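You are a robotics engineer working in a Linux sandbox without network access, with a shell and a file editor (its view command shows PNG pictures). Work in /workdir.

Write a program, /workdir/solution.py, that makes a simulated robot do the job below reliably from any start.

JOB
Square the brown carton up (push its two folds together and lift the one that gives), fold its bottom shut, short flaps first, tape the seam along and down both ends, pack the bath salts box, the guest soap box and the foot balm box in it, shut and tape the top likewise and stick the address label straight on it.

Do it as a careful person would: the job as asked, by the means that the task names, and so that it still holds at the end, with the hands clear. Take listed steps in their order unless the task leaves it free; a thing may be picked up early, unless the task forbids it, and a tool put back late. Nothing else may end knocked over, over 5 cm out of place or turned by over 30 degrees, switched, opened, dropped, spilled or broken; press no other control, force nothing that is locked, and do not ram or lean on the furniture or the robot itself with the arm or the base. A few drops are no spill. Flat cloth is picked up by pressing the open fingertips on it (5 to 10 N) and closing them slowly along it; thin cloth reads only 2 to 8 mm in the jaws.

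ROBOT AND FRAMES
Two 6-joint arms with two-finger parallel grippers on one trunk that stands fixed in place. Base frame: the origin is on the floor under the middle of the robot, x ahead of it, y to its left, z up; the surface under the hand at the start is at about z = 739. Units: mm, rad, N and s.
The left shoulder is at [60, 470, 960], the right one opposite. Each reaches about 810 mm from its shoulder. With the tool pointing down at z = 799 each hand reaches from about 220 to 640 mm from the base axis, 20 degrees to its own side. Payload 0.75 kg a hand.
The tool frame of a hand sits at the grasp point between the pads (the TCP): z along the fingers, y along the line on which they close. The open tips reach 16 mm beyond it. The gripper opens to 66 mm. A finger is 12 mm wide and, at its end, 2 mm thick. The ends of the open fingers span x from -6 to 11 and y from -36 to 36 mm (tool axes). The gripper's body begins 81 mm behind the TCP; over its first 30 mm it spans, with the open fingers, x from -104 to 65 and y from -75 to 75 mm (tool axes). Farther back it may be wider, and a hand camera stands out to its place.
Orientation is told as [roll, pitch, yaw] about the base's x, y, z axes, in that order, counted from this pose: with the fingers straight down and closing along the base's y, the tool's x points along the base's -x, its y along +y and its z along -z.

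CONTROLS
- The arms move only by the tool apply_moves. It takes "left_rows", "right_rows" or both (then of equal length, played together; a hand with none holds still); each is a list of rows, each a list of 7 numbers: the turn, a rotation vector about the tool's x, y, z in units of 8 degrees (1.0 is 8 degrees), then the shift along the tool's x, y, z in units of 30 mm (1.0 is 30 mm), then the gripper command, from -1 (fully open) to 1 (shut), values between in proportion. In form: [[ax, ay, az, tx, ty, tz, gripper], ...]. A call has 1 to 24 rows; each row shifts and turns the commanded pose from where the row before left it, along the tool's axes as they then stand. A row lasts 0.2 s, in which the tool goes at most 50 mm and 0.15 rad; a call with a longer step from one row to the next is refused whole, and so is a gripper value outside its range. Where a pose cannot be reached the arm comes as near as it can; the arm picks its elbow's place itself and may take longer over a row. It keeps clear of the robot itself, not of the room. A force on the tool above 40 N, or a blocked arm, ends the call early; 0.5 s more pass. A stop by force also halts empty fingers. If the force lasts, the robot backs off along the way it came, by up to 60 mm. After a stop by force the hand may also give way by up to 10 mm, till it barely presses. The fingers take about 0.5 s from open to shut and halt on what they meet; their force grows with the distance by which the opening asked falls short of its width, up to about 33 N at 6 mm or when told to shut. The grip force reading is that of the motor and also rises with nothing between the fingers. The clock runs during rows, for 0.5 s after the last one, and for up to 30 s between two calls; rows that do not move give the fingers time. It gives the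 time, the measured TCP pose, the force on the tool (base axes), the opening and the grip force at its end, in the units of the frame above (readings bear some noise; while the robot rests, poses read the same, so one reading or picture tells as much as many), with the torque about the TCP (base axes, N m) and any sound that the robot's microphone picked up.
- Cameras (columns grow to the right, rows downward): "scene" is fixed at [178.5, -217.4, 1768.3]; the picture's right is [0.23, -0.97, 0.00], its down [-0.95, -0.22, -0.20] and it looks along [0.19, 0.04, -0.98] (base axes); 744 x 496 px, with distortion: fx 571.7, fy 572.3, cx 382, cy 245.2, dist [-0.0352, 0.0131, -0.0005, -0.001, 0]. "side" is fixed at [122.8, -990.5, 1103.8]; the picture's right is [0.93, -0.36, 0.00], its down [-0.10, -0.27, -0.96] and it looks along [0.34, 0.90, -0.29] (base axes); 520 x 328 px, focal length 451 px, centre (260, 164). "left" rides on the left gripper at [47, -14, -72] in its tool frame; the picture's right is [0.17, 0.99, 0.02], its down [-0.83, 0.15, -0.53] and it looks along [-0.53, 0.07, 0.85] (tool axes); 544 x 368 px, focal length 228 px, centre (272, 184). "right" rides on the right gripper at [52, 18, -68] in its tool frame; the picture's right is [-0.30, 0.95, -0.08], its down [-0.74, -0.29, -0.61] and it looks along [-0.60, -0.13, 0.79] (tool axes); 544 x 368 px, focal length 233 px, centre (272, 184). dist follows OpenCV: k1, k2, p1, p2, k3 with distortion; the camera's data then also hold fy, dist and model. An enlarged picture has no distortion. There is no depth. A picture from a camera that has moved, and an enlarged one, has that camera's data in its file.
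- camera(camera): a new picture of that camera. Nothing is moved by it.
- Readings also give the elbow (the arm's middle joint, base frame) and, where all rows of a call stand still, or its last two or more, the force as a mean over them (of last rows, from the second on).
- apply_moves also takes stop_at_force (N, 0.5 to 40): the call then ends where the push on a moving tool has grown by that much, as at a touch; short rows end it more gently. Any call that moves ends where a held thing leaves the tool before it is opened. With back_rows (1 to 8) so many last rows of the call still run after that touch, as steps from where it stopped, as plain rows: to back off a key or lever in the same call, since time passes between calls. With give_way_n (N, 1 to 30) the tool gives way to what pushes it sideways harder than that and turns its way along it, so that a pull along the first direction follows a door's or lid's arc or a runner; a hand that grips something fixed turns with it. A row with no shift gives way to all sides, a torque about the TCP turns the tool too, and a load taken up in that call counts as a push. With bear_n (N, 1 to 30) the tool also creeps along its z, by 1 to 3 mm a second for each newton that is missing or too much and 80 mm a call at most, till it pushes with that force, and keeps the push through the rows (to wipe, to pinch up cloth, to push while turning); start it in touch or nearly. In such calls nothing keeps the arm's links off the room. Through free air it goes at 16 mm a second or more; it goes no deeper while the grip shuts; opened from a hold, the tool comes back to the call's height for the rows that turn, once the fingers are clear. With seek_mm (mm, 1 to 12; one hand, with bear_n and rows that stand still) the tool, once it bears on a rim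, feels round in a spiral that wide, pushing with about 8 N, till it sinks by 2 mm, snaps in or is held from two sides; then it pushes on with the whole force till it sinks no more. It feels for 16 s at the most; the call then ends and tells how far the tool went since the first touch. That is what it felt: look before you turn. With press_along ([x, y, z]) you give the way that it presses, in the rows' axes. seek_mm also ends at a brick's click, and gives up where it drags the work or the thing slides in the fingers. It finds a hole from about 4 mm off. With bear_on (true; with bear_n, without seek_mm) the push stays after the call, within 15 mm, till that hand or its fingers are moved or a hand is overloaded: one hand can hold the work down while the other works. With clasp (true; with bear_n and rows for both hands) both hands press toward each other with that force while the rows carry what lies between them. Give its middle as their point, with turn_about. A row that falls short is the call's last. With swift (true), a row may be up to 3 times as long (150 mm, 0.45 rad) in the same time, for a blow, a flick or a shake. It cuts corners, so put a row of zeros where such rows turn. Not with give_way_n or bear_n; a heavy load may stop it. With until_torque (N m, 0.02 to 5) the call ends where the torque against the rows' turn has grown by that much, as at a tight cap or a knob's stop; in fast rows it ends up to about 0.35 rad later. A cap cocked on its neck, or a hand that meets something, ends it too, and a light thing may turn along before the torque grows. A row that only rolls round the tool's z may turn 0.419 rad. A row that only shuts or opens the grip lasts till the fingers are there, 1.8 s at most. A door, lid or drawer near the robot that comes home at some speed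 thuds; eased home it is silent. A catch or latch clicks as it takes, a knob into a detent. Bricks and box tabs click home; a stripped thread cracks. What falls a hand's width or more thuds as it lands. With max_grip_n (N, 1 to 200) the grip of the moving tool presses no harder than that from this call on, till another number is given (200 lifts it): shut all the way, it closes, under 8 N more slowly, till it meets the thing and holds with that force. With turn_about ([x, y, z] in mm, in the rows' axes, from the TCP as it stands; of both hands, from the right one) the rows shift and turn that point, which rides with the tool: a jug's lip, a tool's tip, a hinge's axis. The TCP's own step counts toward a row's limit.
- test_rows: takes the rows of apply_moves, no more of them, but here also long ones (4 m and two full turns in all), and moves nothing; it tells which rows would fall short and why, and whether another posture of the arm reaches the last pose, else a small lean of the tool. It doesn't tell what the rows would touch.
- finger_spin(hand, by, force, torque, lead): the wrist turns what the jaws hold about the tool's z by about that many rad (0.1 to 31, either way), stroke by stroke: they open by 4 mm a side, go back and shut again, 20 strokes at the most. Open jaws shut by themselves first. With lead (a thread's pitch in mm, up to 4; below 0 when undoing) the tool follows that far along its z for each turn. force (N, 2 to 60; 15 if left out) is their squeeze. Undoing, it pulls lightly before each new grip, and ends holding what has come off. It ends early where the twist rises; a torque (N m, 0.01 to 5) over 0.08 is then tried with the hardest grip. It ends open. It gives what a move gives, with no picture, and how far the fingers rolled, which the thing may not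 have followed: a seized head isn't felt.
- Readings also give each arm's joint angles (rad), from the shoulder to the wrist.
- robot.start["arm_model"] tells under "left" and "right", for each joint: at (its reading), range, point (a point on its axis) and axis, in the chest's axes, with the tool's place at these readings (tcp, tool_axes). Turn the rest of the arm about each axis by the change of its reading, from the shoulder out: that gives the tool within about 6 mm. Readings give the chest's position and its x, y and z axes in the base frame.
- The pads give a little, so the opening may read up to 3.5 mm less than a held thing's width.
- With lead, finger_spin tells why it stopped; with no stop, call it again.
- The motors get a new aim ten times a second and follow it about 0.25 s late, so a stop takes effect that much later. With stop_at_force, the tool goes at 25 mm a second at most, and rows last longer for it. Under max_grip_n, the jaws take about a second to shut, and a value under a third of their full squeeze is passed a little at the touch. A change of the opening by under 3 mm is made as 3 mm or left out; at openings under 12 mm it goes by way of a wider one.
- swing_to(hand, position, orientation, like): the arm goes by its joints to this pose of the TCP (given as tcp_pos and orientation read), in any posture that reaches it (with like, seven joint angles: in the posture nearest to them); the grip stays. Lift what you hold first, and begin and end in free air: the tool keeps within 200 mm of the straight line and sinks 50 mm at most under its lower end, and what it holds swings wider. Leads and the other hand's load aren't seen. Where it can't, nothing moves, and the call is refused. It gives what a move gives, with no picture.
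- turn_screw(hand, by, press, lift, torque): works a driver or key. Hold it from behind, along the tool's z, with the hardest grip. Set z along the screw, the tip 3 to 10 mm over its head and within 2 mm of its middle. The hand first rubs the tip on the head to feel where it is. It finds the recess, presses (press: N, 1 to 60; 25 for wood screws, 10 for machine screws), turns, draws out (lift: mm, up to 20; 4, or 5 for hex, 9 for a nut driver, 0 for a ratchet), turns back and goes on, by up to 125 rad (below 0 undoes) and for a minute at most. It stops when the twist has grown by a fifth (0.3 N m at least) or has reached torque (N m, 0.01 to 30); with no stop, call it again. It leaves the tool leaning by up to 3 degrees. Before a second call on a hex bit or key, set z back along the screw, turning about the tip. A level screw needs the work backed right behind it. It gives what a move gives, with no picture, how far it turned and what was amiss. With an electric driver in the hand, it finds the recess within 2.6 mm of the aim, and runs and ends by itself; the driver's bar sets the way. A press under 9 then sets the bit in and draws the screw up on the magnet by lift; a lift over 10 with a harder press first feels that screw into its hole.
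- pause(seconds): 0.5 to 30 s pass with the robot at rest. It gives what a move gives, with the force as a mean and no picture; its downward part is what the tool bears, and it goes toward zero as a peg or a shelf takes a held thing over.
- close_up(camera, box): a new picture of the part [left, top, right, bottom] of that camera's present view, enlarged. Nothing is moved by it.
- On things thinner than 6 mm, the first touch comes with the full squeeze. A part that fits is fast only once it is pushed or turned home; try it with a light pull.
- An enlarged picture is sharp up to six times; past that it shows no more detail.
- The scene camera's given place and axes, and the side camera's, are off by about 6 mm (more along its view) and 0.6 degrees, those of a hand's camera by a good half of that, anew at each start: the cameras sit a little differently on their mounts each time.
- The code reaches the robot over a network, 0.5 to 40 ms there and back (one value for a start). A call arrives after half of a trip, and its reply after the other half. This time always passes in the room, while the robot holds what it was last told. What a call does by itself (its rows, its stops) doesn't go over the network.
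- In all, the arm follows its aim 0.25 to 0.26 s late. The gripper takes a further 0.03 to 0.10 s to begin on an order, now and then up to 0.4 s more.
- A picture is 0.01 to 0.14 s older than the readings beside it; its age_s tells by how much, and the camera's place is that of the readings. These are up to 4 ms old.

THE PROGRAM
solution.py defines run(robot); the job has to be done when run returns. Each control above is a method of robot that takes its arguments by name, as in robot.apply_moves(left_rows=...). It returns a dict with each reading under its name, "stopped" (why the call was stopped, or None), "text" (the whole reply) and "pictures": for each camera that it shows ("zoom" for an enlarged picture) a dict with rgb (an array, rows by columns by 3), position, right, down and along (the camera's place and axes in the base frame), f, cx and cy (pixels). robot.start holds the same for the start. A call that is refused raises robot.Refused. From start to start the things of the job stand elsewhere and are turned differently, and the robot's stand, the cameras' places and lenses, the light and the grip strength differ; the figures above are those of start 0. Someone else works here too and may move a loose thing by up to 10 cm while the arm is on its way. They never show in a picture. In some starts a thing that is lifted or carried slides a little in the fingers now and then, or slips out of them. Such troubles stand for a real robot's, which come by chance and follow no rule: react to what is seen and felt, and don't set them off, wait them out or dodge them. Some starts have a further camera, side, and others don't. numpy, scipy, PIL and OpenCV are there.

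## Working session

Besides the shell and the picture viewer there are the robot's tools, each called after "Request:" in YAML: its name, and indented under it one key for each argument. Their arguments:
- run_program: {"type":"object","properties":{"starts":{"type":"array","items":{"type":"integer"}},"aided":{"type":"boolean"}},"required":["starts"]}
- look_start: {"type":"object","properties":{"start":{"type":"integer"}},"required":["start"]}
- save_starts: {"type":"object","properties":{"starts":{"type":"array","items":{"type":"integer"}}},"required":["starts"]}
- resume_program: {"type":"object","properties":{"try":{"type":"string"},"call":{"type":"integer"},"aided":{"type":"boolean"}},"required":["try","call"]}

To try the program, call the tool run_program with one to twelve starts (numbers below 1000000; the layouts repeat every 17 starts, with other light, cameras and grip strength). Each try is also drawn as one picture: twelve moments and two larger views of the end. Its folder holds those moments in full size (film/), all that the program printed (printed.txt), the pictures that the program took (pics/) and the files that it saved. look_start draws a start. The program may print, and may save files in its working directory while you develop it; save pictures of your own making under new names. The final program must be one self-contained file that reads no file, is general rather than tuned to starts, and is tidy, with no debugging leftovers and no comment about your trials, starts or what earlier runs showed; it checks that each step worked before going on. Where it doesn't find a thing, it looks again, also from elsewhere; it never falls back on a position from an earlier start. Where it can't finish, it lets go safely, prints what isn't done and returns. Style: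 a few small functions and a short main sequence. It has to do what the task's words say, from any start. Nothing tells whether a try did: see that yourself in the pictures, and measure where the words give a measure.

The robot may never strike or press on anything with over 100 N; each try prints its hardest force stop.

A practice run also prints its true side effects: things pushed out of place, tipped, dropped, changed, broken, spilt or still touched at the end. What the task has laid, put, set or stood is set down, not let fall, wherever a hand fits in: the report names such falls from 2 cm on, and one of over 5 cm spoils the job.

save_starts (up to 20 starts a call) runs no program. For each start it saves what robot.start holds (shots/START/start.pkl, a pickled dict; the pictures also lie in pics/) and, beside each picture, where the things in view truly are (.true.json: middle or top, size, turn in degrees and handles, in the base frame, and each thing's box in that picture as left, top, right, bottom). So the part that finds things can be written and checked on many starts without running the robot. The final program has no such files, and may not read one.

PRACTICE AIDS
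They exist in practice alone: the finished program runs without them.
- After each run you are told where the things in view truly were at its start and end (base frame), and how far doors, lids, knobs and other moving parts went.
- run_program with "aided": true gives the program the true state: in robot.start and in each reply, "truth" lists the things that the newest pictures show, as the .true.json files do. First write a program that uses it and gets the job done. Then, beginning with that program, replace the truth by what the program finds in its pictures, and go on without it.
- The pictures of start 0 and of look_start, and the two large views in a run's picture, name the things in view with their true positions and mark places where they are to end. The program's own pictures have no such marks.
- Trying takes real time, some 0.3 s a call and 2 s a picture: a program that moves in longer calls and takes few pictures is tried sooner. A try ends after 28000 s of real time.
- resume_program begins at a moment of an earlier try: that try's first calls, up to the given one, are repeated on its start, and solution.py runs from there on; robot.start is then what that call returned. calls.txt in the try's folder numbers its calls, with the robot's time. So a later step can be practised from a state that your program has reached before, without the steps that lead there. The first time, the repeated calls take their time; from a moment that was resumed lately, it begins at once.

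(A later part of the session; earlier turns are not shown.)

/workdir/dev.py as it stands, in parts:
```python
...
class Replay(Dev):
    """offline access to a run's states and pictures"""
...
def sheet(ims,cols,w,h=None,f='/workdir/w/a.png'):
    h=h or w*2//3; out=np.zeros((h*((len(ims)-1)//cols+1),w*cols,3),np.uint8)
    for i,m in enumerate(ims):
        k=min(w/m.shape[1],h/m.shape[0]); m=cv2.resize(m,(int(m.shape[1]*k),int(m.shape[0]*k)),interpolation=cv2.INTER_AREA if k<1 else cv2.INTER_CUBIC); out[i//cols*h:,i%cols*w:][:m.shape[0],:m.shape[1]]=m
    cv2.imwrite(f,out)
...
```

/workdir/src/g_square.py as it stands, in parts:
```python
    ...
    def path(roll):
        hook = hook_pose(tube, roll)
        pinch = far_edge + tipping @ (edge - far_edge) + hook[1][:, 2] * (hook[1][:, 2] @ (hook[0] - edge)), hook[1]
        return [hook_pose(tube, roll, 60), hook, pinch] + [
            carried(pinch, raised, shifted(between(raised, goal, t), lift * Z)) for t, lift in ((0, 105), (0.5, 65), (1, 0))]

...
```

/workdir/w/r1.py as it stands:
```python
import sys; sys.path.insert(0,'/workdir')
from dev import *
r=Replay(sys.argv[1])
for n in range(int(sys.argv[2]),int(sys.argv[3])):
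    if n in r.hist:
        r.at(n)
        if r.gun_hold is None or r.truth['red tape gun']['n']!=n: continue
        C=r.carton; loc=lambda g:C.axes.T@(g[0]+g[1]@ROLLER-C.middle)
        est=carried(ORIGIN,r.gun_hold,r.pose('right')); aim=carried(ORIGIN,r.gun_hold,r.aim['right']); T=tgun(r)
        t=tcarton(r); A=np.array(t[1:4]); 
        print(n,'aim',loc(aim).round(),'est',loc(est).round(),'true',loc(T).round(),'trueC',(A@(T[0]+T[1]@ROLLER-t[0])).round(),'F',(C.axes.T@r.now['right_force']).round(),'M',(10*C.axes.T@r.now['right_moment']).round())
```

View /workdir/w/a.png

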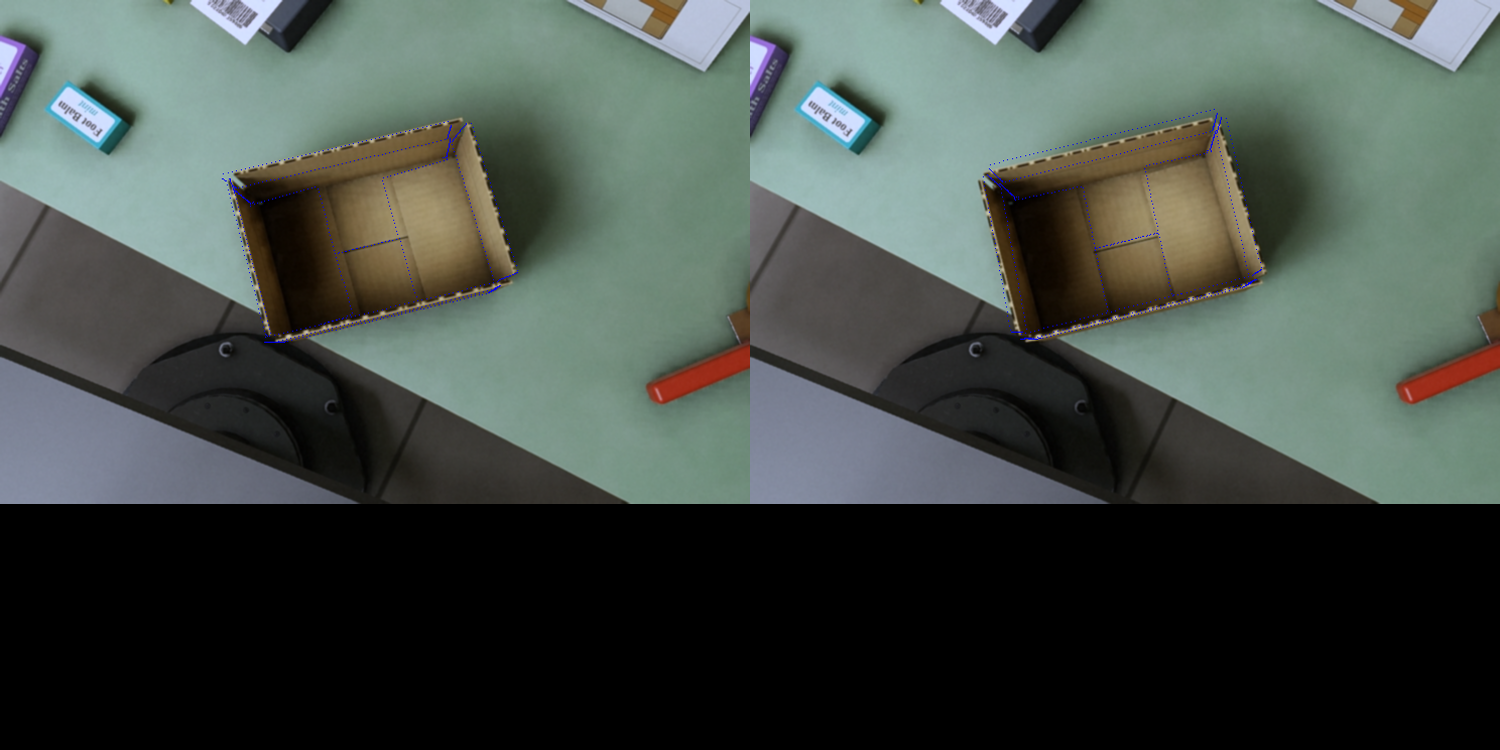

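```bash
cd /workdir && python3 w/r1.py 092_start5 167 196 | sed 's/\.//g; s/  */ /g; s/true \[[^]]*\] //'
```

```text
167 aim [148 -0 66] est [151 -0 66] trueC [149 24 64] F [-6 -6 -7] M [ 0 -2 -1]
168 aim [147 10 66] est [150 10 66] trueC [149 24 64] F [-6 -7 -7] M [ 0 -2 -1]
169 aim [146 15 63] est [149 14 62] trueC [149 24 64] F [-6 -7 -7] M [ 0 -2 -1]
170 aim [130 0 10] est [132 -4 7] trueC [133 4 8] F [-8 -6 -5] M [-0 -4 -1]
171 aim [104 0 10] est [122 -6 3] trueC [127 4 -2] F [14 7 -5] M [-1 -6 2]
172 aim [104 0 54] est [119 -6 47] trueC [126 5 40] F [ 4 1 -8] M [ 2 -6 -1]
173 aim [114 -0 66] est [116 -3 64] trueC [122 4 57] F [-9 -7 -7] M [ 1 -2 -1]
174 aim [111 0 74] est [114 -1 75] trueC [121 8 67] F [10 8 -2] M [ 0 -0 1]
175 aim [94 0 70] est [95 -1 70] trueC [101 9 65] F [ 9 7 -2] M [0 0 1]
176 aim [85 0 51] est [86 5 62] trueC [83 8 64] F [5 6 2] M [-0 4 1]
177 aim [40 0 51] est [41 6 62] trueC [36 4 64] F [3 7 2] M [-1 2 0]
178 aim [40 0 51] est [41 7 62] trueC [37 4 64] F [2 6 2] M [-1 3 0]
179 aim [35 -0 55] est [37 6 66] trueC [37 4 64] F [2 6 2] M [-1 3 0]
180 aim [-20 -0 51] est [-18 9 67] trueC [-19 4 63] F [ 2 -4 1] M [ 2 -0 1]
181 aim [-70 0 51] est [-62 5 65] trueC [-59 2 64] F [ 2 -4 0] M [ 1 -2 1]
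182 aim [-70 0 51] est [-63 4 65] trueC [-60 3 64] F [ 3 -4 2] M [-1 -3 0]
183 aim [-70 0 51] est [-63 5 65] trueC [-60 3 64] F [ 3 -4 2] M [ 0 -3 0]
184 aim [-108 0 51] est [-101 1 62] trueC [-97 1 63] F [ 5 -5 -0] M [-0 -3 2]
185 aim [-124 0 54] est [-127 -3 51] trueC [-128 1 49] F [ 7 -5 -6] M [0 4 1]
186 aim [-122 0 40] est [-125 -3 37] trueC [-127 1 35] F [ 4 -4 -4] M [ 0 4 -1]
187 aim [-98 -0 36] est [-119 -3 31] trueC [-125 0 23] F [-11 6 -4] M [-0 7 -2]
188 aim [-94 0 36] est [-117 -3 31] trueC [-126 2 19] F [-12 6 -5] M [-1 7 -1]
189 aim [-90 -0 36] est [-114 -2 32] trueC [-125 2 18] F [-10 5 -6] M [-0 9 -1]
190 aim [-88 -0 -22] est [-110 1 -23] trueC [-125 0 -39] F [-11 6 -4] M [ 1 3 -2]
191 aim [-88 -0 -6] est [-109 0 -14] trueC [-127 -1 -31] F [-4 2 -9] M [ 1 10 2]
192 aim [-88 0 -6] est [-113 2 -4] trueC [-132 1 -19] F [-11 7 -3] M [ 2 4 -0]
193 aim [-88 -0 -6] est [-118 2 -3] trueC [-138 1 -14] F [-10 6 -2] M [ 1 5 -0]
194 aim [-88 0 -6] est [-123 5 -1] trueC [-143 5 -11] F [-11 6 0] M [ 1 5 -1]
195 aim [-151 -0 0] est [-157 -0 -2] trueC [-178 2 -16] F [ 6 -5 -5] M [1 4 1]
```

```bash
cd /workdir && cat > w/t2.py <<'EOF'
import sys; sys.path.insert(0,'/workdir')
from dev import *
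r=Replay('092_start5'); 
ims=[pickle.load(open(f'{r.d}/p{n:04d}.pkl','rb'))['rgb'][...,::-1] for n in (234,179,270,276)]
h,w=ims[0].shape[:2]; ims[0]=ims[0][h//5:-h//5,w//5:-w//5]
sheet(ims,2,480,320)
EOF
python3 w/t2.py
```

```text
Traceback (most recent call last):
  File "/workdir/w/t2.py", line 4, in <module>
    ims=[pickle.load(open(f'{r.d}/p{n:04d}.pkl','rb'))['rgb'][...,::-1] for n in (234,179,270,276)]
                     ~~~~^^^^^^^^^^^^^^^^^^^^^^^^^^^^
FileNotFoundError: [Errno 2] No such file or directory: '/workdir/runs/092_start5/p0276.pkl'
```

View /workdir/w/a.png

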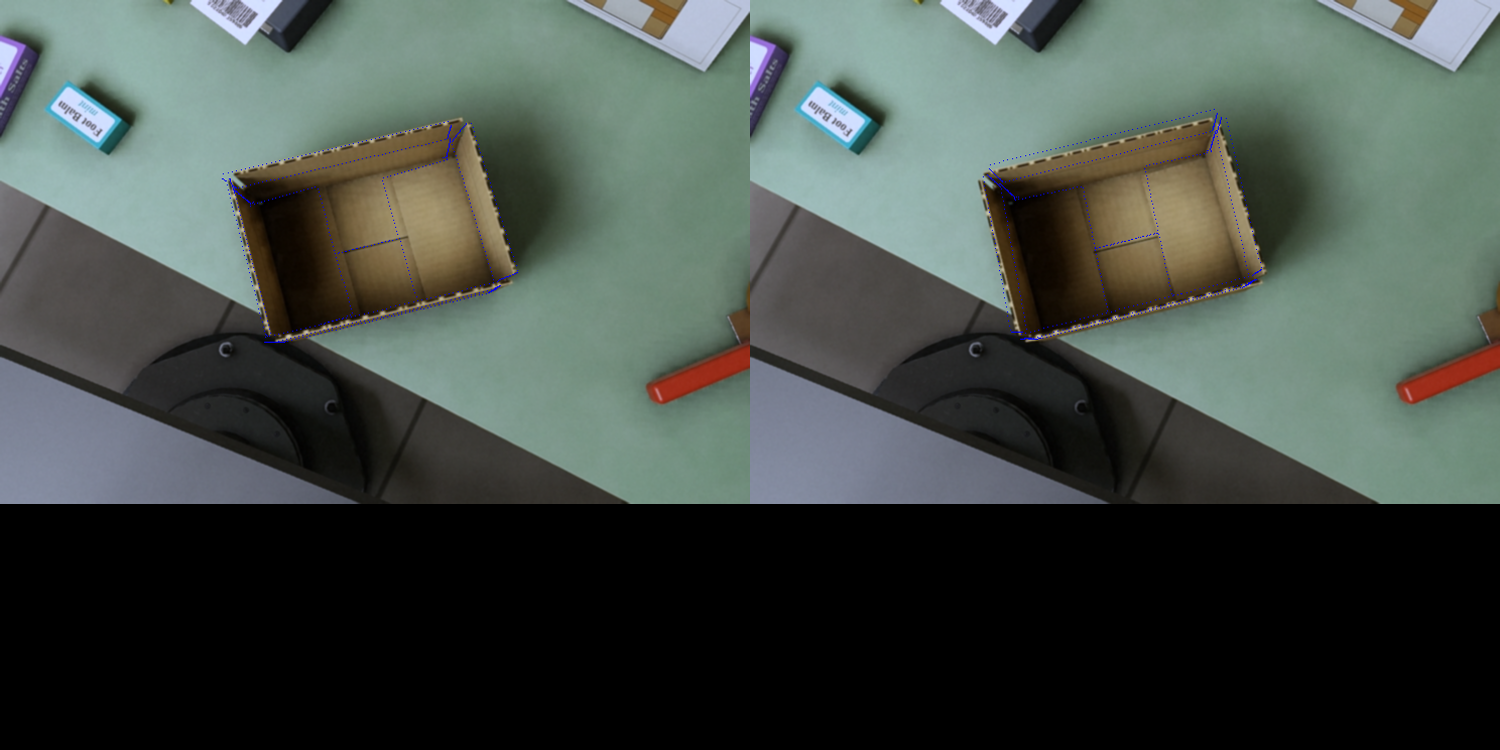

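```bash
cd /workdir && ls && wc -l src/*.py dev.py solution.py dry.py && cat solution.py && cat dev.py
```

```text
__pycache__
all.sh
dev.py
dry.py
ex.py
fitk.py
last.sh
lay.py
lg.sh
lib0.py
mont.py
pics
runs
shots
solution.py
src
start0
w
  179 src/a1_geom.py
   49 src/a2_solids.py
  195 src/b_arms.py
  179 src/c1_sight.py
   39 src/c2_carton.py
  140 src/c3_find.py
   67 src/d_calibrate.py
   98 src/e_cell.py
   96 src/f_boxes.py
  219 src/g_square.py
  177 src/h_flaps.py
  163 src/i_tape.py
   40 src/j_flip.py
   62 src/k_pack.py
   26 src/m_main.py
  114 dev.py
   17 solution.py
   73 dry.py
 1933 total
import sys; sys.path.insert(0,'/workdir')
from dev import *
def body(b):
    b.quiet=1; b.solids['trunk']=TRUNK
    if b.n==0: survey(b)
    if b.n<80:
        b.workplace=find_workplace(b,False); b.say('== workplace',b.workplace)
        square_up(b); b.park('right'); see_standing(b); b.say('== standing')
        fold_flaps(b); b.park('right'); b.say('== folded')
    tape_seam(b); b.park('right'); b.say('== taped')
    b.workplace=find_workplace(b,True); clear_boxes(b,working_room(b)); b.park()
    turn_over(b); b.park(); b.say('== turned')
    pack(b); b.say('== packed')
    if b.n<80 or not b.truth:
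        see_standing(b); fold_flaps(b); b.park('right'); b.say('== folded')
        tape_seam(b); b.park('right'); b.say('== taped')
run=harness(body,('086_start5',155))
"""development harness: loads src/*.py into this namespace, logs, saves state for resume"""
import glob, pickle, time, traceback, os
for f in sorted(glob.glob('/workdir/src/*.py')): exec(compile(open(f).read(),f,'exec'))
np.set_printoptions(precision=1,suppress=True,linewidth=200)
from lib0 import project as proj0
import io
def dumps(d,me):
    class P(pickle.Pickler):
        def persistent_id(_,o): return 'me' if o is me else None
    f=io.BytesIO(); P(f).dump(d); return f.getvalue()
def loads(x,me):
    class U(pickle.Unpickler):
        def persistent_load(_,i): return me
    return U(io.BytesIO(x)).load()
def _vs(v): return {**{k:x for k,x in v.__dict__.items() if k not in('rgb','hue','vivid','bright','hiding')},'shape':v.hue.shape}
def _vl(v,d): v.__dict__.update(d); v.hue=np.broadcast_to(0,d['shape'])
View.__getstate__,View.__setstate__=_vs,_vl
class Dev(Cell):
    def __init__(s,robot,resume=None):
        s.n=0; s.hist={}; s.log=open('log.txt','w'); s.v={}; s.truth={}; s.t0=time.time()
        if resume:
            s.robot=robot
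            s.hist={k:v for k,v in pickle.load(open(f'/workdir/runs/{resume[0]}/hist.pkl','rb')).items() if k<=resume[1]}
            s.n=resume[1]; s.rising={h:0 for h in HANDS}; s.__dict__.update(loads(s.hist[s.n],s))
            s.__dict__.setdefault('edges',[(X,176),(-Y,-380)])
            if 'push' not in s.__dict__: s.push={h:Z*s.__dict__.get('load',{h:0})[h] for h in HANDS}
        else:
            Cell.__init__(s,robot); s.cams={c:{**p,'rgb':p['rgb'][:,:,:0]} for c,p in s.now['pictures'].items()}; s.note(s.now)
    def say(s,*a): print(f'[{s.n}]',*[round(x,1) if isinstance(x,float) else x for x in a],file=s.log,flush=True)
    def note(s,r):
        for t in r.get('truth',[]): s.truth[t['name'].replace('brown carton ','')]={**t,'n':s.n}
    def save(s,disk=False):
        d={k:v for k,v in s.__dict__.items() if k not in('robot','hist','log','t0','say','trace')}; d['now']={k:v for k,v in s.now.items() if k not in('pictures','truth','text')}
        s.hist[s.n]=dumps(d,s)
        if disk: pickle.dump(s.hist,open('hist.pkl','wb'))
    def call(s,name,**kw):
        s.save(); s.n+=1
        r=Arms.call(s,name,**kw); s.note(r)
        if name in('camera','close_up'):
            pic=list(r['pictures'].values())[0]; pickle.dump(pic,open(f'p{s.n:04d}.pkl','wb'))
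        if name=='apply_moves':
            extra=[l for l in r['text'].split('\n') if not l.startswith(('left_','right_','chest','t:','right joints allow','left joints allow','stops so far'))]
            if r['stopped'] or extra: s.say('STOP',extra)
        return r
    def move(s,left=None,right=None,rest=0,**kw):
        f=s.__dict__.pop('trace',None)
        if not f or not s.truth or not getattr(s,'tracing',1): return Arms.move(s,left,right,rest=rest,**kw)
        P=as_paths(left,right); N=max(map(len,P.values()))
        for i in range(N):
            ok=Arms.move(s,**{h:p[min(i,len(p)-1)] for h,p in P.items()},rest=rest*(i==N-1),**kw)
            try: s.angles(*f(i))
            except KeyError: s.angles()
            if not ok: return False
        return True
    def show(s,*hs):
        for h in hs or HANDS:
            p,R=s.pose(h); c=s.aim[h]
            s.say(h[0],'tips',s.tips(h),'e',p-c[0],'F',s.now[h+'_force'],'w',s.width(h))
    def zoom(s,c,P,half):
        pic=s.cams[c]; u,v=proj0(pic,P)[0]; H,W=pic['rgb'].shape[:2]
        d=min(half*pic['f']/((np.array(P)-pic['position'])@pic['along']),W/2); a=d*H/W
        u=np.clip(u,d,W-d); v=np.clip(v,a,H-a)
        r=s.call('close_up',camera=c,box=[int(u-d),int(v-a),int(u+d),int(v+a)])['pictures']['zoom']
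        cv2.imwrite(f'z{s.n:04d}.jpg',r['rgb'][...,::-1]); return r
    def snap(s,c):
        r=s.call('camera',camera=c)['pictures'][c]; cv2.imwrite(f'z{s.n:04d}.jpg',r['rgb'][...,::-1]); return r
    def angles(s,*pre):
        f=s.truth.get('brown carton',{})
        s.say(*pre,' '.join(f"{''.join(w[0] for w in k.split())}={t['now']:.0f}" for k,t in sorted(s.truth.items()) if 'now' in t and t['n']==s.n and abs(t['now'])>=1.5 and not(getattr(s,'quiet',0) and abs(t['now']-90)<3.5)),
              '|',*s.fresh([f.get(k) for k in('centre','yaw','tilt')]) if f.get('n')==s.n else '')
    def fresh(s,v):
        o=getattr(s,'lastc',None); w=np.r_[v[0],v[1],v[2] or 0]
        if o is not None and np.abs(o-w).max()<1.5: return ''
        s.lastc=w; return [w]
def harness(body,resume=None):
    def run(robot):
        b=Dev(robot,resume)
        try: body(b)
        except Exception: b.say(traceback.format_exc()[-900:])
        b.save(True); b.say('END t',b.now['t'],'real',time.time()-b.t0)
    return run
def tcarton(b):
    """true frame: centre, ex, n (front->back normal), up (toward bottom flaps), theta"""
    P={k:np.array(b.truth[k]['centre']) for k in('brown carton','back wall','left wall','right wall')}
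    C=sum(P.values())/4; ex=unit(P['right wall']-P['left wall']); w=unit(P['back wall']-P['brown carton'])
    up=unit(np.cross(ex,w)); return C,ex,np.cross(up,ex),up,b.truth['left wall']['now']
def hgap(b,L=None,R=None):
    L=L or b.aim['left']; R=R or b.aim['right']
    return round(gaps(body_blocks('left',L)+finger_blocks(L,33*(1-b.grip['left'])),body_blocks('right',R)+finger_blocks(R,33*(1-b.grip['right']))).min())
class Replay(Dev):
    """offline access to a run's states and pictures"""
    def __init__(s,d):
        s.d=d if '/' in d else '/workdir/runs/'+d; s.hist=pickle.load(open(s.d+'/hist.pkl','rb')); s.pics=sorted(int(f[-8:-4]) for f in glob.glob(s.d+'/p[0-9]*.pkl'))
    def at(s,n): s.__dict__.update(loads(s.hist[n],s)); return s
    def call(s,name,**kw):
        p=pickle.load(open(f'{s.d}/p{s.n:04d}.pkl','rb')); return {'pictures':{kw['camera']:p,'zoom':p}}
    def view(s,E,n):
        off=s.__dict__.get('offsets'); s.at(n); s.offsets=off or s.offsets; p=s.call(0,camera='x')['pictures']['x']; w=E.whole
        c='scene' if p['position'][2]>1500 else min(HANDS,key=lambda h:norm(s.pose(h)[0]-p['position']))
        v=E.look(c); E.whole=w or E.whole; return v
def draw(v,blocks,im=None,col=(255,0,0),pose=None):
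    im=((v.rgb*1.15).clip(0,1)*255).astype(np.uint8)[...,::-1].copy() if im is None else im; pose=pose or v.pose
    r=rims(blocks,pose[0],4); P=placed(blocks,r[:,0].astype(int),r[:,1:4])
    for p in v.pixels(P[depths(blocks,pose[0],P)>-1],pose).round().astype(int):
        if 0<=p[0]<im.shape[1] and 0<=p[1]<im.shape[0]: im[p[1],p[0]]=col
    return im
def sheet(ims,cols,w,h=None,f='/workdir/w/a.png'):
    h=h or w*2//3; out=np.zeros((h*((len(ims)-1)//cols+1),w*cols,3),np.uint8)
    for i,m in enumerate(ims):
        k=min(w/m.shape[1],h/m.shape[0]); m=cv2.resize(m,(int(m.shape[1]*k),int(m.shape[0]*k)),interpolation=cv2.INTER_AREA if k<1 else cv2.INTER_CUBIC); out[i//cols*h:,i%cols*w:][:m.shape[0],:m.shape[1]]=m
    cv2.imwrite(f,out)
def tgun(b):
    t=b.truth['red tape gun']; c=np.array(t['centre']); d=unit(c-t['handles'][0]); y=-b.pose('right')[1][:,1]
    z=unit(np.cross(d,y)); return c,np.column_stack([d,np.cross(z,d),z])@about_z(-10.2)
```

```bash
cd /workdir && cat src/a1_geom.py src/a2_solids.py src/b_arms.py
```

```text
import collections
import contextlib
import itertools
import re

import cv2
import numpy as np
from scipy import ndimage, optimize
from scipy.spatial.transform import Rotation

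X, Y, Z = np.eye(3)
HANDS = ("left", "right")


class Failed(Exception):
    """A step of the job could not be done."""


# ---------------------------------------------------------------- geometry (mm, degrees)

def turn(axis, degrees):
    return Rotation.from_rotvec(np.radians(degrees) * np.asarray(axis, float)).as_matrix()


def rotvec(R):
    return np.degrees(Rotation.from_matrix(R).as_rotvec())


def norm(v):
    return float(np.linalg.norm(v))


def unit(v):
    return np.asarray(v, float) / norm(v)


def sin(degrees):
    return np.sin(np.radians(degrees))


def cos(degrees):
    return np.cos(np.radians(degrees))


def heading(degrees):
    return np.array([cos(degrees), sin(degrees), 0.0])


def bearing(v):
    return float(np.degrees(np.arctan2(v[1], v[0])))


def wrap(degrees, period=360):
    return (degrees + period / 2) % period - period / 2


def leaning(toward, tilt, roll=0):
    """Tool axes with the fingers tilted from straight down toward a level direction."""
    z = sin(tilt) * toward - cos(tilt) * Z
    x = -cos(tilt) * toward - sin(tilt) * Z
    return np.column_stack([x, np.cross(z, x), z]) @ turn(Z, roll)


def tips_at(point, R):
    """The tool pose that puts the fingertips on a point."""
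    return np.asarray(point, float) - R @ TIP, R


def shifted(pose, by):
    return pose[0] + by, pose[1]


def between(a, b, t):
    return a[0] + t * (b[0] - a[0]), a[1] @ turn(rotvec(a[1].T @ b[1]), t)


# ---------------------------------------------------------------- the arms' kinematics

TIP = np.array([2.5, 0, 16])
SHOULDER = {"left": np.array([60.0, 470, 960]), "right": np.array([60.0, -470, 960])}
LIMITS = np.array([[-175, 175], [-104, 70], [2, 178], [-175, 175], [-105, 126], [-175, 175]])


def about_y(a):
    return np.array([[cos(a), 0, sin(a)], [0, 1, 0], [-sin(a), 0, cos(a)]])


def about_z(a):
    return np.array([[cos(a), -sin(a), 0], [sin(a), cos(a), 0], [0, 0, 1]])


def outward(hand, point):
    """The level direction from a shoulder to a point."""
    return heading(bearing(point - SHOULDER[hand]))


def forward(hand, q):
    upper = about_z(q[0]) @ about_y(q[1])
    lower = upper @ about_y(q[2])
    R = lower @ about_z(q[3]) @ about_y(q[4]) @ about_z(q[5])
    return SHOULDER[hand] + upper @ [60, 0, 300] + 300 * lower[:, 2] + 200 * R[:, 2], R


def postures(hand, pose):
    """Both sets of joint angles that give a tool pose; none where it is too far."""
    d = pose[0] - 200 * pose[1][:, 2] - SHOULDER[hand]
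    upper, crook = np.hypot(60, 300), bearing([300, 60])
    if norm(d) > 598:
        return []
    bend = np.degrees(np.arccos(max(-1, (d @ d - upper ** 2 - 300 ** 2) / (600 * upper))))
    lift = bearing([d[2], norm(d[:2])]) - bearing([upper + 300 * cos(bend), 300 * sin(bend)]) - crook
    M = (about_z(bearing(d)) @ about_y(lift + bend + crook)).T @ pose[1]
    nod = np.degrees(np.arccos(np.clip(M[2, 2], -1, 1)))
    return [np.array([bearing(d), lift, bend + crook, bearing(s * M[:2, 2]), s * nod,
                      bearing([-s * M[2, 0], s * M[2, 1]])]) for s in (1, -1)]


def stretch(hand, pose):
    """How far the wrist is from the shoulder."""
    return norm(pose[0] - 200 * pose[1][:, 2] - SHOULDER[hand])


def eased(hand, pose, length=580):
    """A pose, leaned about its fingertips as far as the arm's length asks for."""
    for tilt in range(0, 70, 2):
        leaned = tips_at(pose[0] + pose[1] @ TIP, turn(np.cross(outward(hand, pose[0]), Z), tilt) @ pose[1])
        if stretch(hand, leaned) < length:
            break
    return leaned


def nearest(hand, pose, q):
    """The joint angles for a pose that lie nearest to q; None where it is too far."""
    return min((q + wrap(o - q) for o in postures(hand, pose)), key=lambda o: norm(o - q), default=None)


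def nudged(hand, pose, q, by):
    """Where a pose that rides on the hand gets to when the joints turn on from q."""
    (p0, R0), (p1, R1) = forward(hand, q), forward(hand, q + by)
    return p1 + R1 @ R0.T @ (pose[0] - p0), R1 @ R0.T @ pose[1]


def leeway(q):
    """Degrees left to the nearest joint limit, or to a wrist too straight to steer."""
    return float(min(*(q - LIMITS[:, 0]), *(LIMITS[:, 1] - q), abs(q[4]) - 12))


def follow(hand, q, path):
    """The joint angles at the end of a path begun at q, and the least leeway on it."""
    least, a = leeway(q), forward(hand, q)
    for b in path:
        n = int(max(norm(b[0] - a[0]) / 20, norm(rotvec(a[1].T @ b[1])) / 6)) + 1
        for k in range(1, n + 1):
            q = nearest(hand, between(a, b, k / n), q)
            if q is None:
                return q, -180
            least = min(least, leeway(q))
        a = b
    return q, least


def best_posture(hand, path):
    """The posture in which to begin a path, and the leeway that it keeps."""
    rated = [(q, follow(hand, q, path[1:])[1]) for q in postures(hand, path[0])]
    return max(rated, key=lambda r: min(r[1], 25) - abs(r[0][3]) / 30, default=(None, -180))


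def place_with_wrist(hand, q, point):
    """Joint angles that bring the tool to a point with the wrist joints as in q."""
    q = q.copy()
    for _ in range(8):
        p = forward(hand, q)[0]
        if norm(point - p) < 0.1:
            break
        J = np.column_stack([forward(hand, q + e)[0] - p for e in 0.1 * np.eye(6)[:3]]) * 10
        q[:3] += np.clip(np.linalg.solve(J.T @ J + 0.01 * np.eye(3), J.T @ (point - p)), -10, 10)
        q[2] = np.clip(q[2], 30, 170)
    return q


# ---------------------------------------------------------------- solids, as lists of blocks

def block(origin, R, low, high):
    low, high = np.asarray(low, float), np.asarray(high, float)
    return origin + R @ (low + high) / 2, R, np.abs(high - low) / 2


def finger_blocks(pose, width):
    slices = (4, 16, 8, 5), (-14, 4, 14, 11), (-34, -14, 21, 18), (-75, -34, 29, 22)
    return [block(*pose, [-x, s * width / 2, low], [x, s * (width / 2 + y), high])
            for low, high, x, y in slices for s in (1, -1)]


def body_blocks(hand, pose):
    """The gripper's body with its cameras, the wrist and the forearm."""
    parts = (([-30, -75, -100], [30, 75, -77]), ([-112, -26, -138], [15, 26, -95]),
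             ([15, -28, -90], [68, 28, -64]), ([-36, -36, -225], [36, 36, -125]))
    blocks = [block(*pose, *part) for part in parts]
    for q in postures(hand, pose)[:1]:
        blocks.append(block(pose[0] - 200 * pose[1][:, 2], about_z(q[0]) @ about_y(q[1] + q[2]),
                            [-30, -30, -300], [30, 30, 20]))
    return blocks


def gaps(some, others):
    """How far each block is at least from each of the others; below 0 they overlap."""
    ca, Ra, ha = (np.array(v)[:, None] for v in zip(*some))
    cb, Rb, hb = (np.array(v)[None] for v in zip(*others))
    A, B = np.broadcast_arrays(Ra.swapaxes(-1, -2), Rb.swapaxes(-1, -2))
    across = np.cross(A[:, :, :, None], B[:, :, None]).reshape(*A.shape[:2], 9, 3) + 1e-9
    axes = np.concatenate([A, B, across / np.linalg.norm(across, axis=-1, keepdims=True)], axis=2)
    spans = sum((np.abs(axes @ R) * h[:, :, None]).sum(-1) for R, h in ((Ra, ha), (Rb, hb)))
    return (np.abs((axes * (ca - cb)[:, :, None]).sum(-1)) - spans).max(-1)


def hand_blocks(hand, pose, width=66):
    return finger_blocks(pose, width) + body_blocks(hand, pose)


def gap(some, others):
    return float(gaps(some, others).min()) if some and others else np.inf


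def corners(blocks):
    return np.array([c + R @ (h * s) for c, R, h in blocks for s in itertools.product((1, -1), repeat=3)])


TRUNK = [block(np.zeros(3), np.eye(3), [-200, -600, 600], [175, 600, 830])]


# ---------------------------------------------------------------- moving

DOWN = np.diag([-1.0, 1, -1])
STIFFNESS = np.array([43, 265, 227, 60, 37, 10.4])


class Arms:
    """Moves the two hands and keeps the books on what they were last told."""

    def __init__(self, robot):
        self.robot, self.now, self.sounds = robot, robot.start, []
        self.grip, self.push = {h: -1.0 for h in HANDS}, {h: 0 * Z for h in HANDS}
        self.offsets = {h: np.zeros(6) for h in HANDS}
        self.aim, self.sent, self.rising, self.unsure = {}, {}, {}, set()
        self.take_stock(*HANDS)

    def call(self, control, **arguments):
        reply = getattr(self.robot, control)(**arguments)
        if "left_tcp_pos" in reply:
            self.now = reply
        self.sounds += re.findall(r"rip|snap|thud", " ".join(re.findall(r"heard.*", reply["text"])))
        return reply

    def take_stock(self, *hands):
        for hand in hands:
            self.aim[hand], self.rising[hand] = self.pose(hand), 0
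            self.sent[hand] = self.as_read(hand, [self.aim[hand]])[0]
        self.unsure.update(hands)

    def reading(self, hand):
        R = Rotation.from_euler("xyz", self.now[hand + "_orientation"]).as_matrix()
        return np.array(self.now[hand + "_tcp_pos"]), R @ DOWN

    def joints(self, hand):
        q = np.degrees(self.now[hand + "_joint angles"])[[0, 1, 3, 4, 5, 6]]
        return q * ([-1, 1, 1, -1, 1, -1] if hand == "left" else 1) + self.offsets[hand]

    def pose(self, hand):
        return nudged(hand, self.reading(hand), self.joints(hand) - self.offsets[hand], self.offsets[hand])

    def tips(self, hand):
        p, R = self.pose(hand)
        return p + R @ TIP

    def width(self, hand):
        return self.now[hand + "_grip_width"]

    def as_read(self, hand, way):
        """What the arm has to be told in order to go truly through these poses."""
        joints, told = [self.joints(hand)], []
        for pose in [self.aim[hand]] + way:
            joints.append(joints[-1] if (q := nearest(hand, pose, joints[-1])) is None else q)
        for pose, before, q in zip(way, joints[1:], joints[2:]):
            self.rising[hand] = np.clip(self.rising[hand] + (before - q) / 0.15, 0, 1)
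            lead = friction_lead(hand, q, self.rising[hand], self.push[hand][2]) + force_lead(hand, q, self.push[hand])
            told.append(nudged(hand, pose, q, lead - self.offsets[hand]))
        return told

    def play(self, ways, **options):
        """Send lists of poses, a row for each. Tells whether all of them were run."""
        count = max(map(len, ways.values()))
        told = {h: [self.sent[h]] + self.as_read(h, w + w[-1:] * (count - len(w))) for h, w in ways.items()}
        parts = [max(row_count(w[i], w[i + 1], 49, 8.5) for w in told.values()) for i in range(count)]
        told = {h: w[:1] + [between(a, b, (k + 1) / n) for a, b, n in zip(w, w[1:], parts) for k in range(n)]
                for h, w in told.items()}
        for i in range(0, sum(parts), 24):
            rows = {h + "_rows": [np.r_[rotvec(a[1].T @ b[1]) / 8, a[1].T @ (b[0] - a[0]) / 30, self.grip[h]].tolist()
                                  for a, b in zip(w[i:i + 24], w[i + 1:])] for h, w in told.items()}
            reply = self.call("apply_moves", **rows, **options)
            short = re.search(r"(left|right) hand out of reach.*?row (\d+)", reply["text"])
            self.sent.update({h: w[i + int(short[2]) if short else min(i + 24, sum(parts))] for h, w in told.items()})
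            if reply["stopped"] or short:
                self.aim.update({h: self.pose(h) for h in ways})
                self.take_stock(*(HANDS if reply["stopped"] else [short[1]]))
                return False
        self.aim.update({h: w[-1] for h, w in ways.items()})
        if "bear_n" in options:
            self.take_stock(*ways)
        return True

    def move(self, left=None, right=None, speed=150, rest=0, **options):
        """Take one hand or both in straight lines through a pose or a list of poses."""
        paths = as_paths(left, right)
        ways = {h: [self.aim[h]] for h in paths}
        for i in range(max(map(len, paths.values()))):
            legs = {h: (ways[h][-1], p[min(i, len(p) - 1)]) for h, p in paths.items()}
            n = max(row_count(a, b, speed / 5, min(8, speed / 15)) for a, b in legs.values())
            for h, (a, b) in legs.items():
                ways[h] += [between(a, b, k / n) for k in range(1, n + 1)]
        return self.play({h: w[1:] + w[-1:] * rest for h, w in ways.items()}, **options)

    def shift(self, left=None, right=None, **options):
        return self.move(**{h: shifted(self.aim[h], by) for h, by in zip(HANDS, (left, right))
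                            if by is not None}, **options)

    def settle(self, left=None, right=None, within=2.0, pressing=np.zeros(3), tries=4, **options):
        """Aim past what the soft joints leave undone till the hands are as wanted, but for the way they press."""
        goals = {h: p[0] for h, p in as_paths(left, right).items()}
        for _ in range(tries):
            lags = {h: (np.eye(3) - np.outer(pressing, pressing)) @ (p - self.pose(h)[0]) for h, (p, _) in goals.items()}
            fixes = {h: (self.aim[h][0] + lag * min(1, 25 / norm(lag)), goals[h][1] @ self.pose(h)[1].T @ self.aim[h][1])
                     for h, lag in lags.items() if norm(lag) > within}
            if not fixes or not self.move(**fixes, **options):
                break

    def arrive(self, left=None, right=None, within=2.0, **options):
        """Move, and settle on the last poses."""
        if not self.move(left, right, **options):
            raise Failed("an arm was stopped on its way")
        self.settle(**{h: path[-1] for h, path in as_paths(left, right).items()}, within=within)

    def leading(self, hand, pose):
        """A pose plus the lead by which the aim now runs ahead of the hand."""
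        p, R = self.pose(hand)
        return pose[0] + self.aim[hand][0] - p, self.aim[hand][1] @ R.T @ pose[1]

    def track(self, left=None, right=None, speed=100):
        """Follow paths under load, pose by pose, making up for what the joints give."""
        paths = as_paths(left, right)
        return all(self.move(**{h: self.leading(h, pose) for h, pose in zip(paths, poses)}, speed=speed)
                   for poses in zip(*paths.values()))

    def bear(self, hand, force):
        """Press straight down, till the hand is moved again."""
        self.play({hand: [self.aim[hand]] * 10}, bear_n=force, bear_on=True, press_along=(-self.reading(hand)[1][2]).tolist())

    def jaws(self, rest=3, force=200, **widths):
        self.grip.update({h: 1 - w / 33 for h, w in widths.items()})
        return self.play({h: [self.aim[h]] * (1 + rest) for h in widths}, max_grip_n=force)

    def reach(self, left=None, right=None, height=1060, **widths):
        """Go through free air to where paths begin, in postures that suit the whole paths."""
        self.grip.update({h[:-6]: 1 - w / 33 for h, w in widths.items()})
        goals = {h: best_posture(h, path) for h, path in as_paths(left, right).items()}
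        if min(room for _, room in goals.values()) < 0:
            raise Failed("a place is out of reach")
        if not any(self.play({h: swing(h, self.joints(h), q, height, 0.5 if self.push[h].any() else 1) + [forward(h, q)] * 2
                               for h, (q, _) in goals.items()}) for _ in range(3)):
            raise Failed("an arm was stopped on its way")
        for hand in self.unsure & set(goals):
            p, R = self.sent[hand]
            with contextlib.suppress(self.robot.Refused):
                self.call("swing_to", hand=hand, position=p.tolist(), like=list(self.now[hand + "_joint angles"]),
                          orientation=Rotation.from_matrix(R @ DOWN).as_euler("xyz").tolist())
                self.unsure.remove(hand)


def friction_lead(hand, q, rising, load):
    """Degrees by which the joints' aims have to run ahead, by what they bear and the way that each last turned."""
    elbow = 60 * cos(q[1]) + 300 * sin(q[1])
    levers = elbow + 300 * sin(q[1] + q[2]) + (forward(hand, q)[0] - SHOULDER[hand]) @ heading(q[0]) / 2
    strain = np.array([1, (levers + elbow) / 1000, (levers - 1.5 * elbow) / 450, 1, 1, 1])
    return (strain * ([0.12, -0.35, 0.05, 0.1, 0.12, 0.1] - rising * [0.24, 1.65, 0.7, 0.2, 0.4, 0.2])
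            - load * rising * [0, 0.1, 0, 0, 0, 0])


def force_lead(hand, q, force):
    """Degrees by which the soft joints' aims have to run ahead for the hand to exert a force."""
    levers = np.array([forward(hand, q + e)[0] - forward(hand, q - e)[0] for e in np.eye(6) / 2]) if force.any() else np.zeros((6, 3))
    return np.degrees(np.degrees(levers) @ force / 1000 / STIFFNESS)


def swing(hand, q, goal, height, pace):
    """Poses that lead up, across and down from one posture to another, turning the wrist while high."""
    way, ends = [q], [forward(hand, q)[0], forward(hand, goal)[0]]
    high = [SHOULDER[hand] + outward(hand, p) * np.clip(norm((p - SHOULDER[hand])[:2]), 330, 500)
            + Z * (max(height, p[2]) - SHOULDER[hand][2]) for p in ends]
    for point, wrist in (high[0], q[3:]), (high[1], goal[3:]), (ends[1], goal[3:]):
        p, w = forward(hand, q)[0], q[3:].copy()
        steps = np.linspace(0, 1, int(max(norm(point - p) / 10, np.abs(wrist - w).sum() / 3)) + 2)[1:]
        steerable = np.cumsum((np.abs(w[1] + steps * (wrist[1] - w[1])) > 20) + 0.001)
        for t, twist in zip(steps, steerable / steerable[-1]):
            q = place_with_wrist(hand, np.r_[q[:3], w + [twist, t, t] * (wrist - w)], p + t * (point - p))
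            way.append(q)
    return thinned(hand, way + [goal], pace)


def as_paths(left, right):
    return {h: [p] if isinstance(p, tuple) else list(p) for h, p in zip(HANDS, (left, right)) if p is not None}


def thinned(hand, way, pace):
    """As few poses of a fine joint path as a row's limits allow."""
    kept = way[:1]
    for q, ahead in zip(way, way[1:]):
        if row_count(forward(hand, kept[-1]), forward(hand, ahead), 46 * pace, 8 * pace) > 1 or np.abs(ahead - kept[-1]).max() > 14 * pace:
            kept.append(q)
    return [forward(hand, q) for q in kept[1:] + way[-1:]]


def row_count(a, b, step, angle):
    return int(max(norm(b[0] - a[0]) / step, norm(rotvec(a[1].T @ b[1])) / angle)) + 1
```

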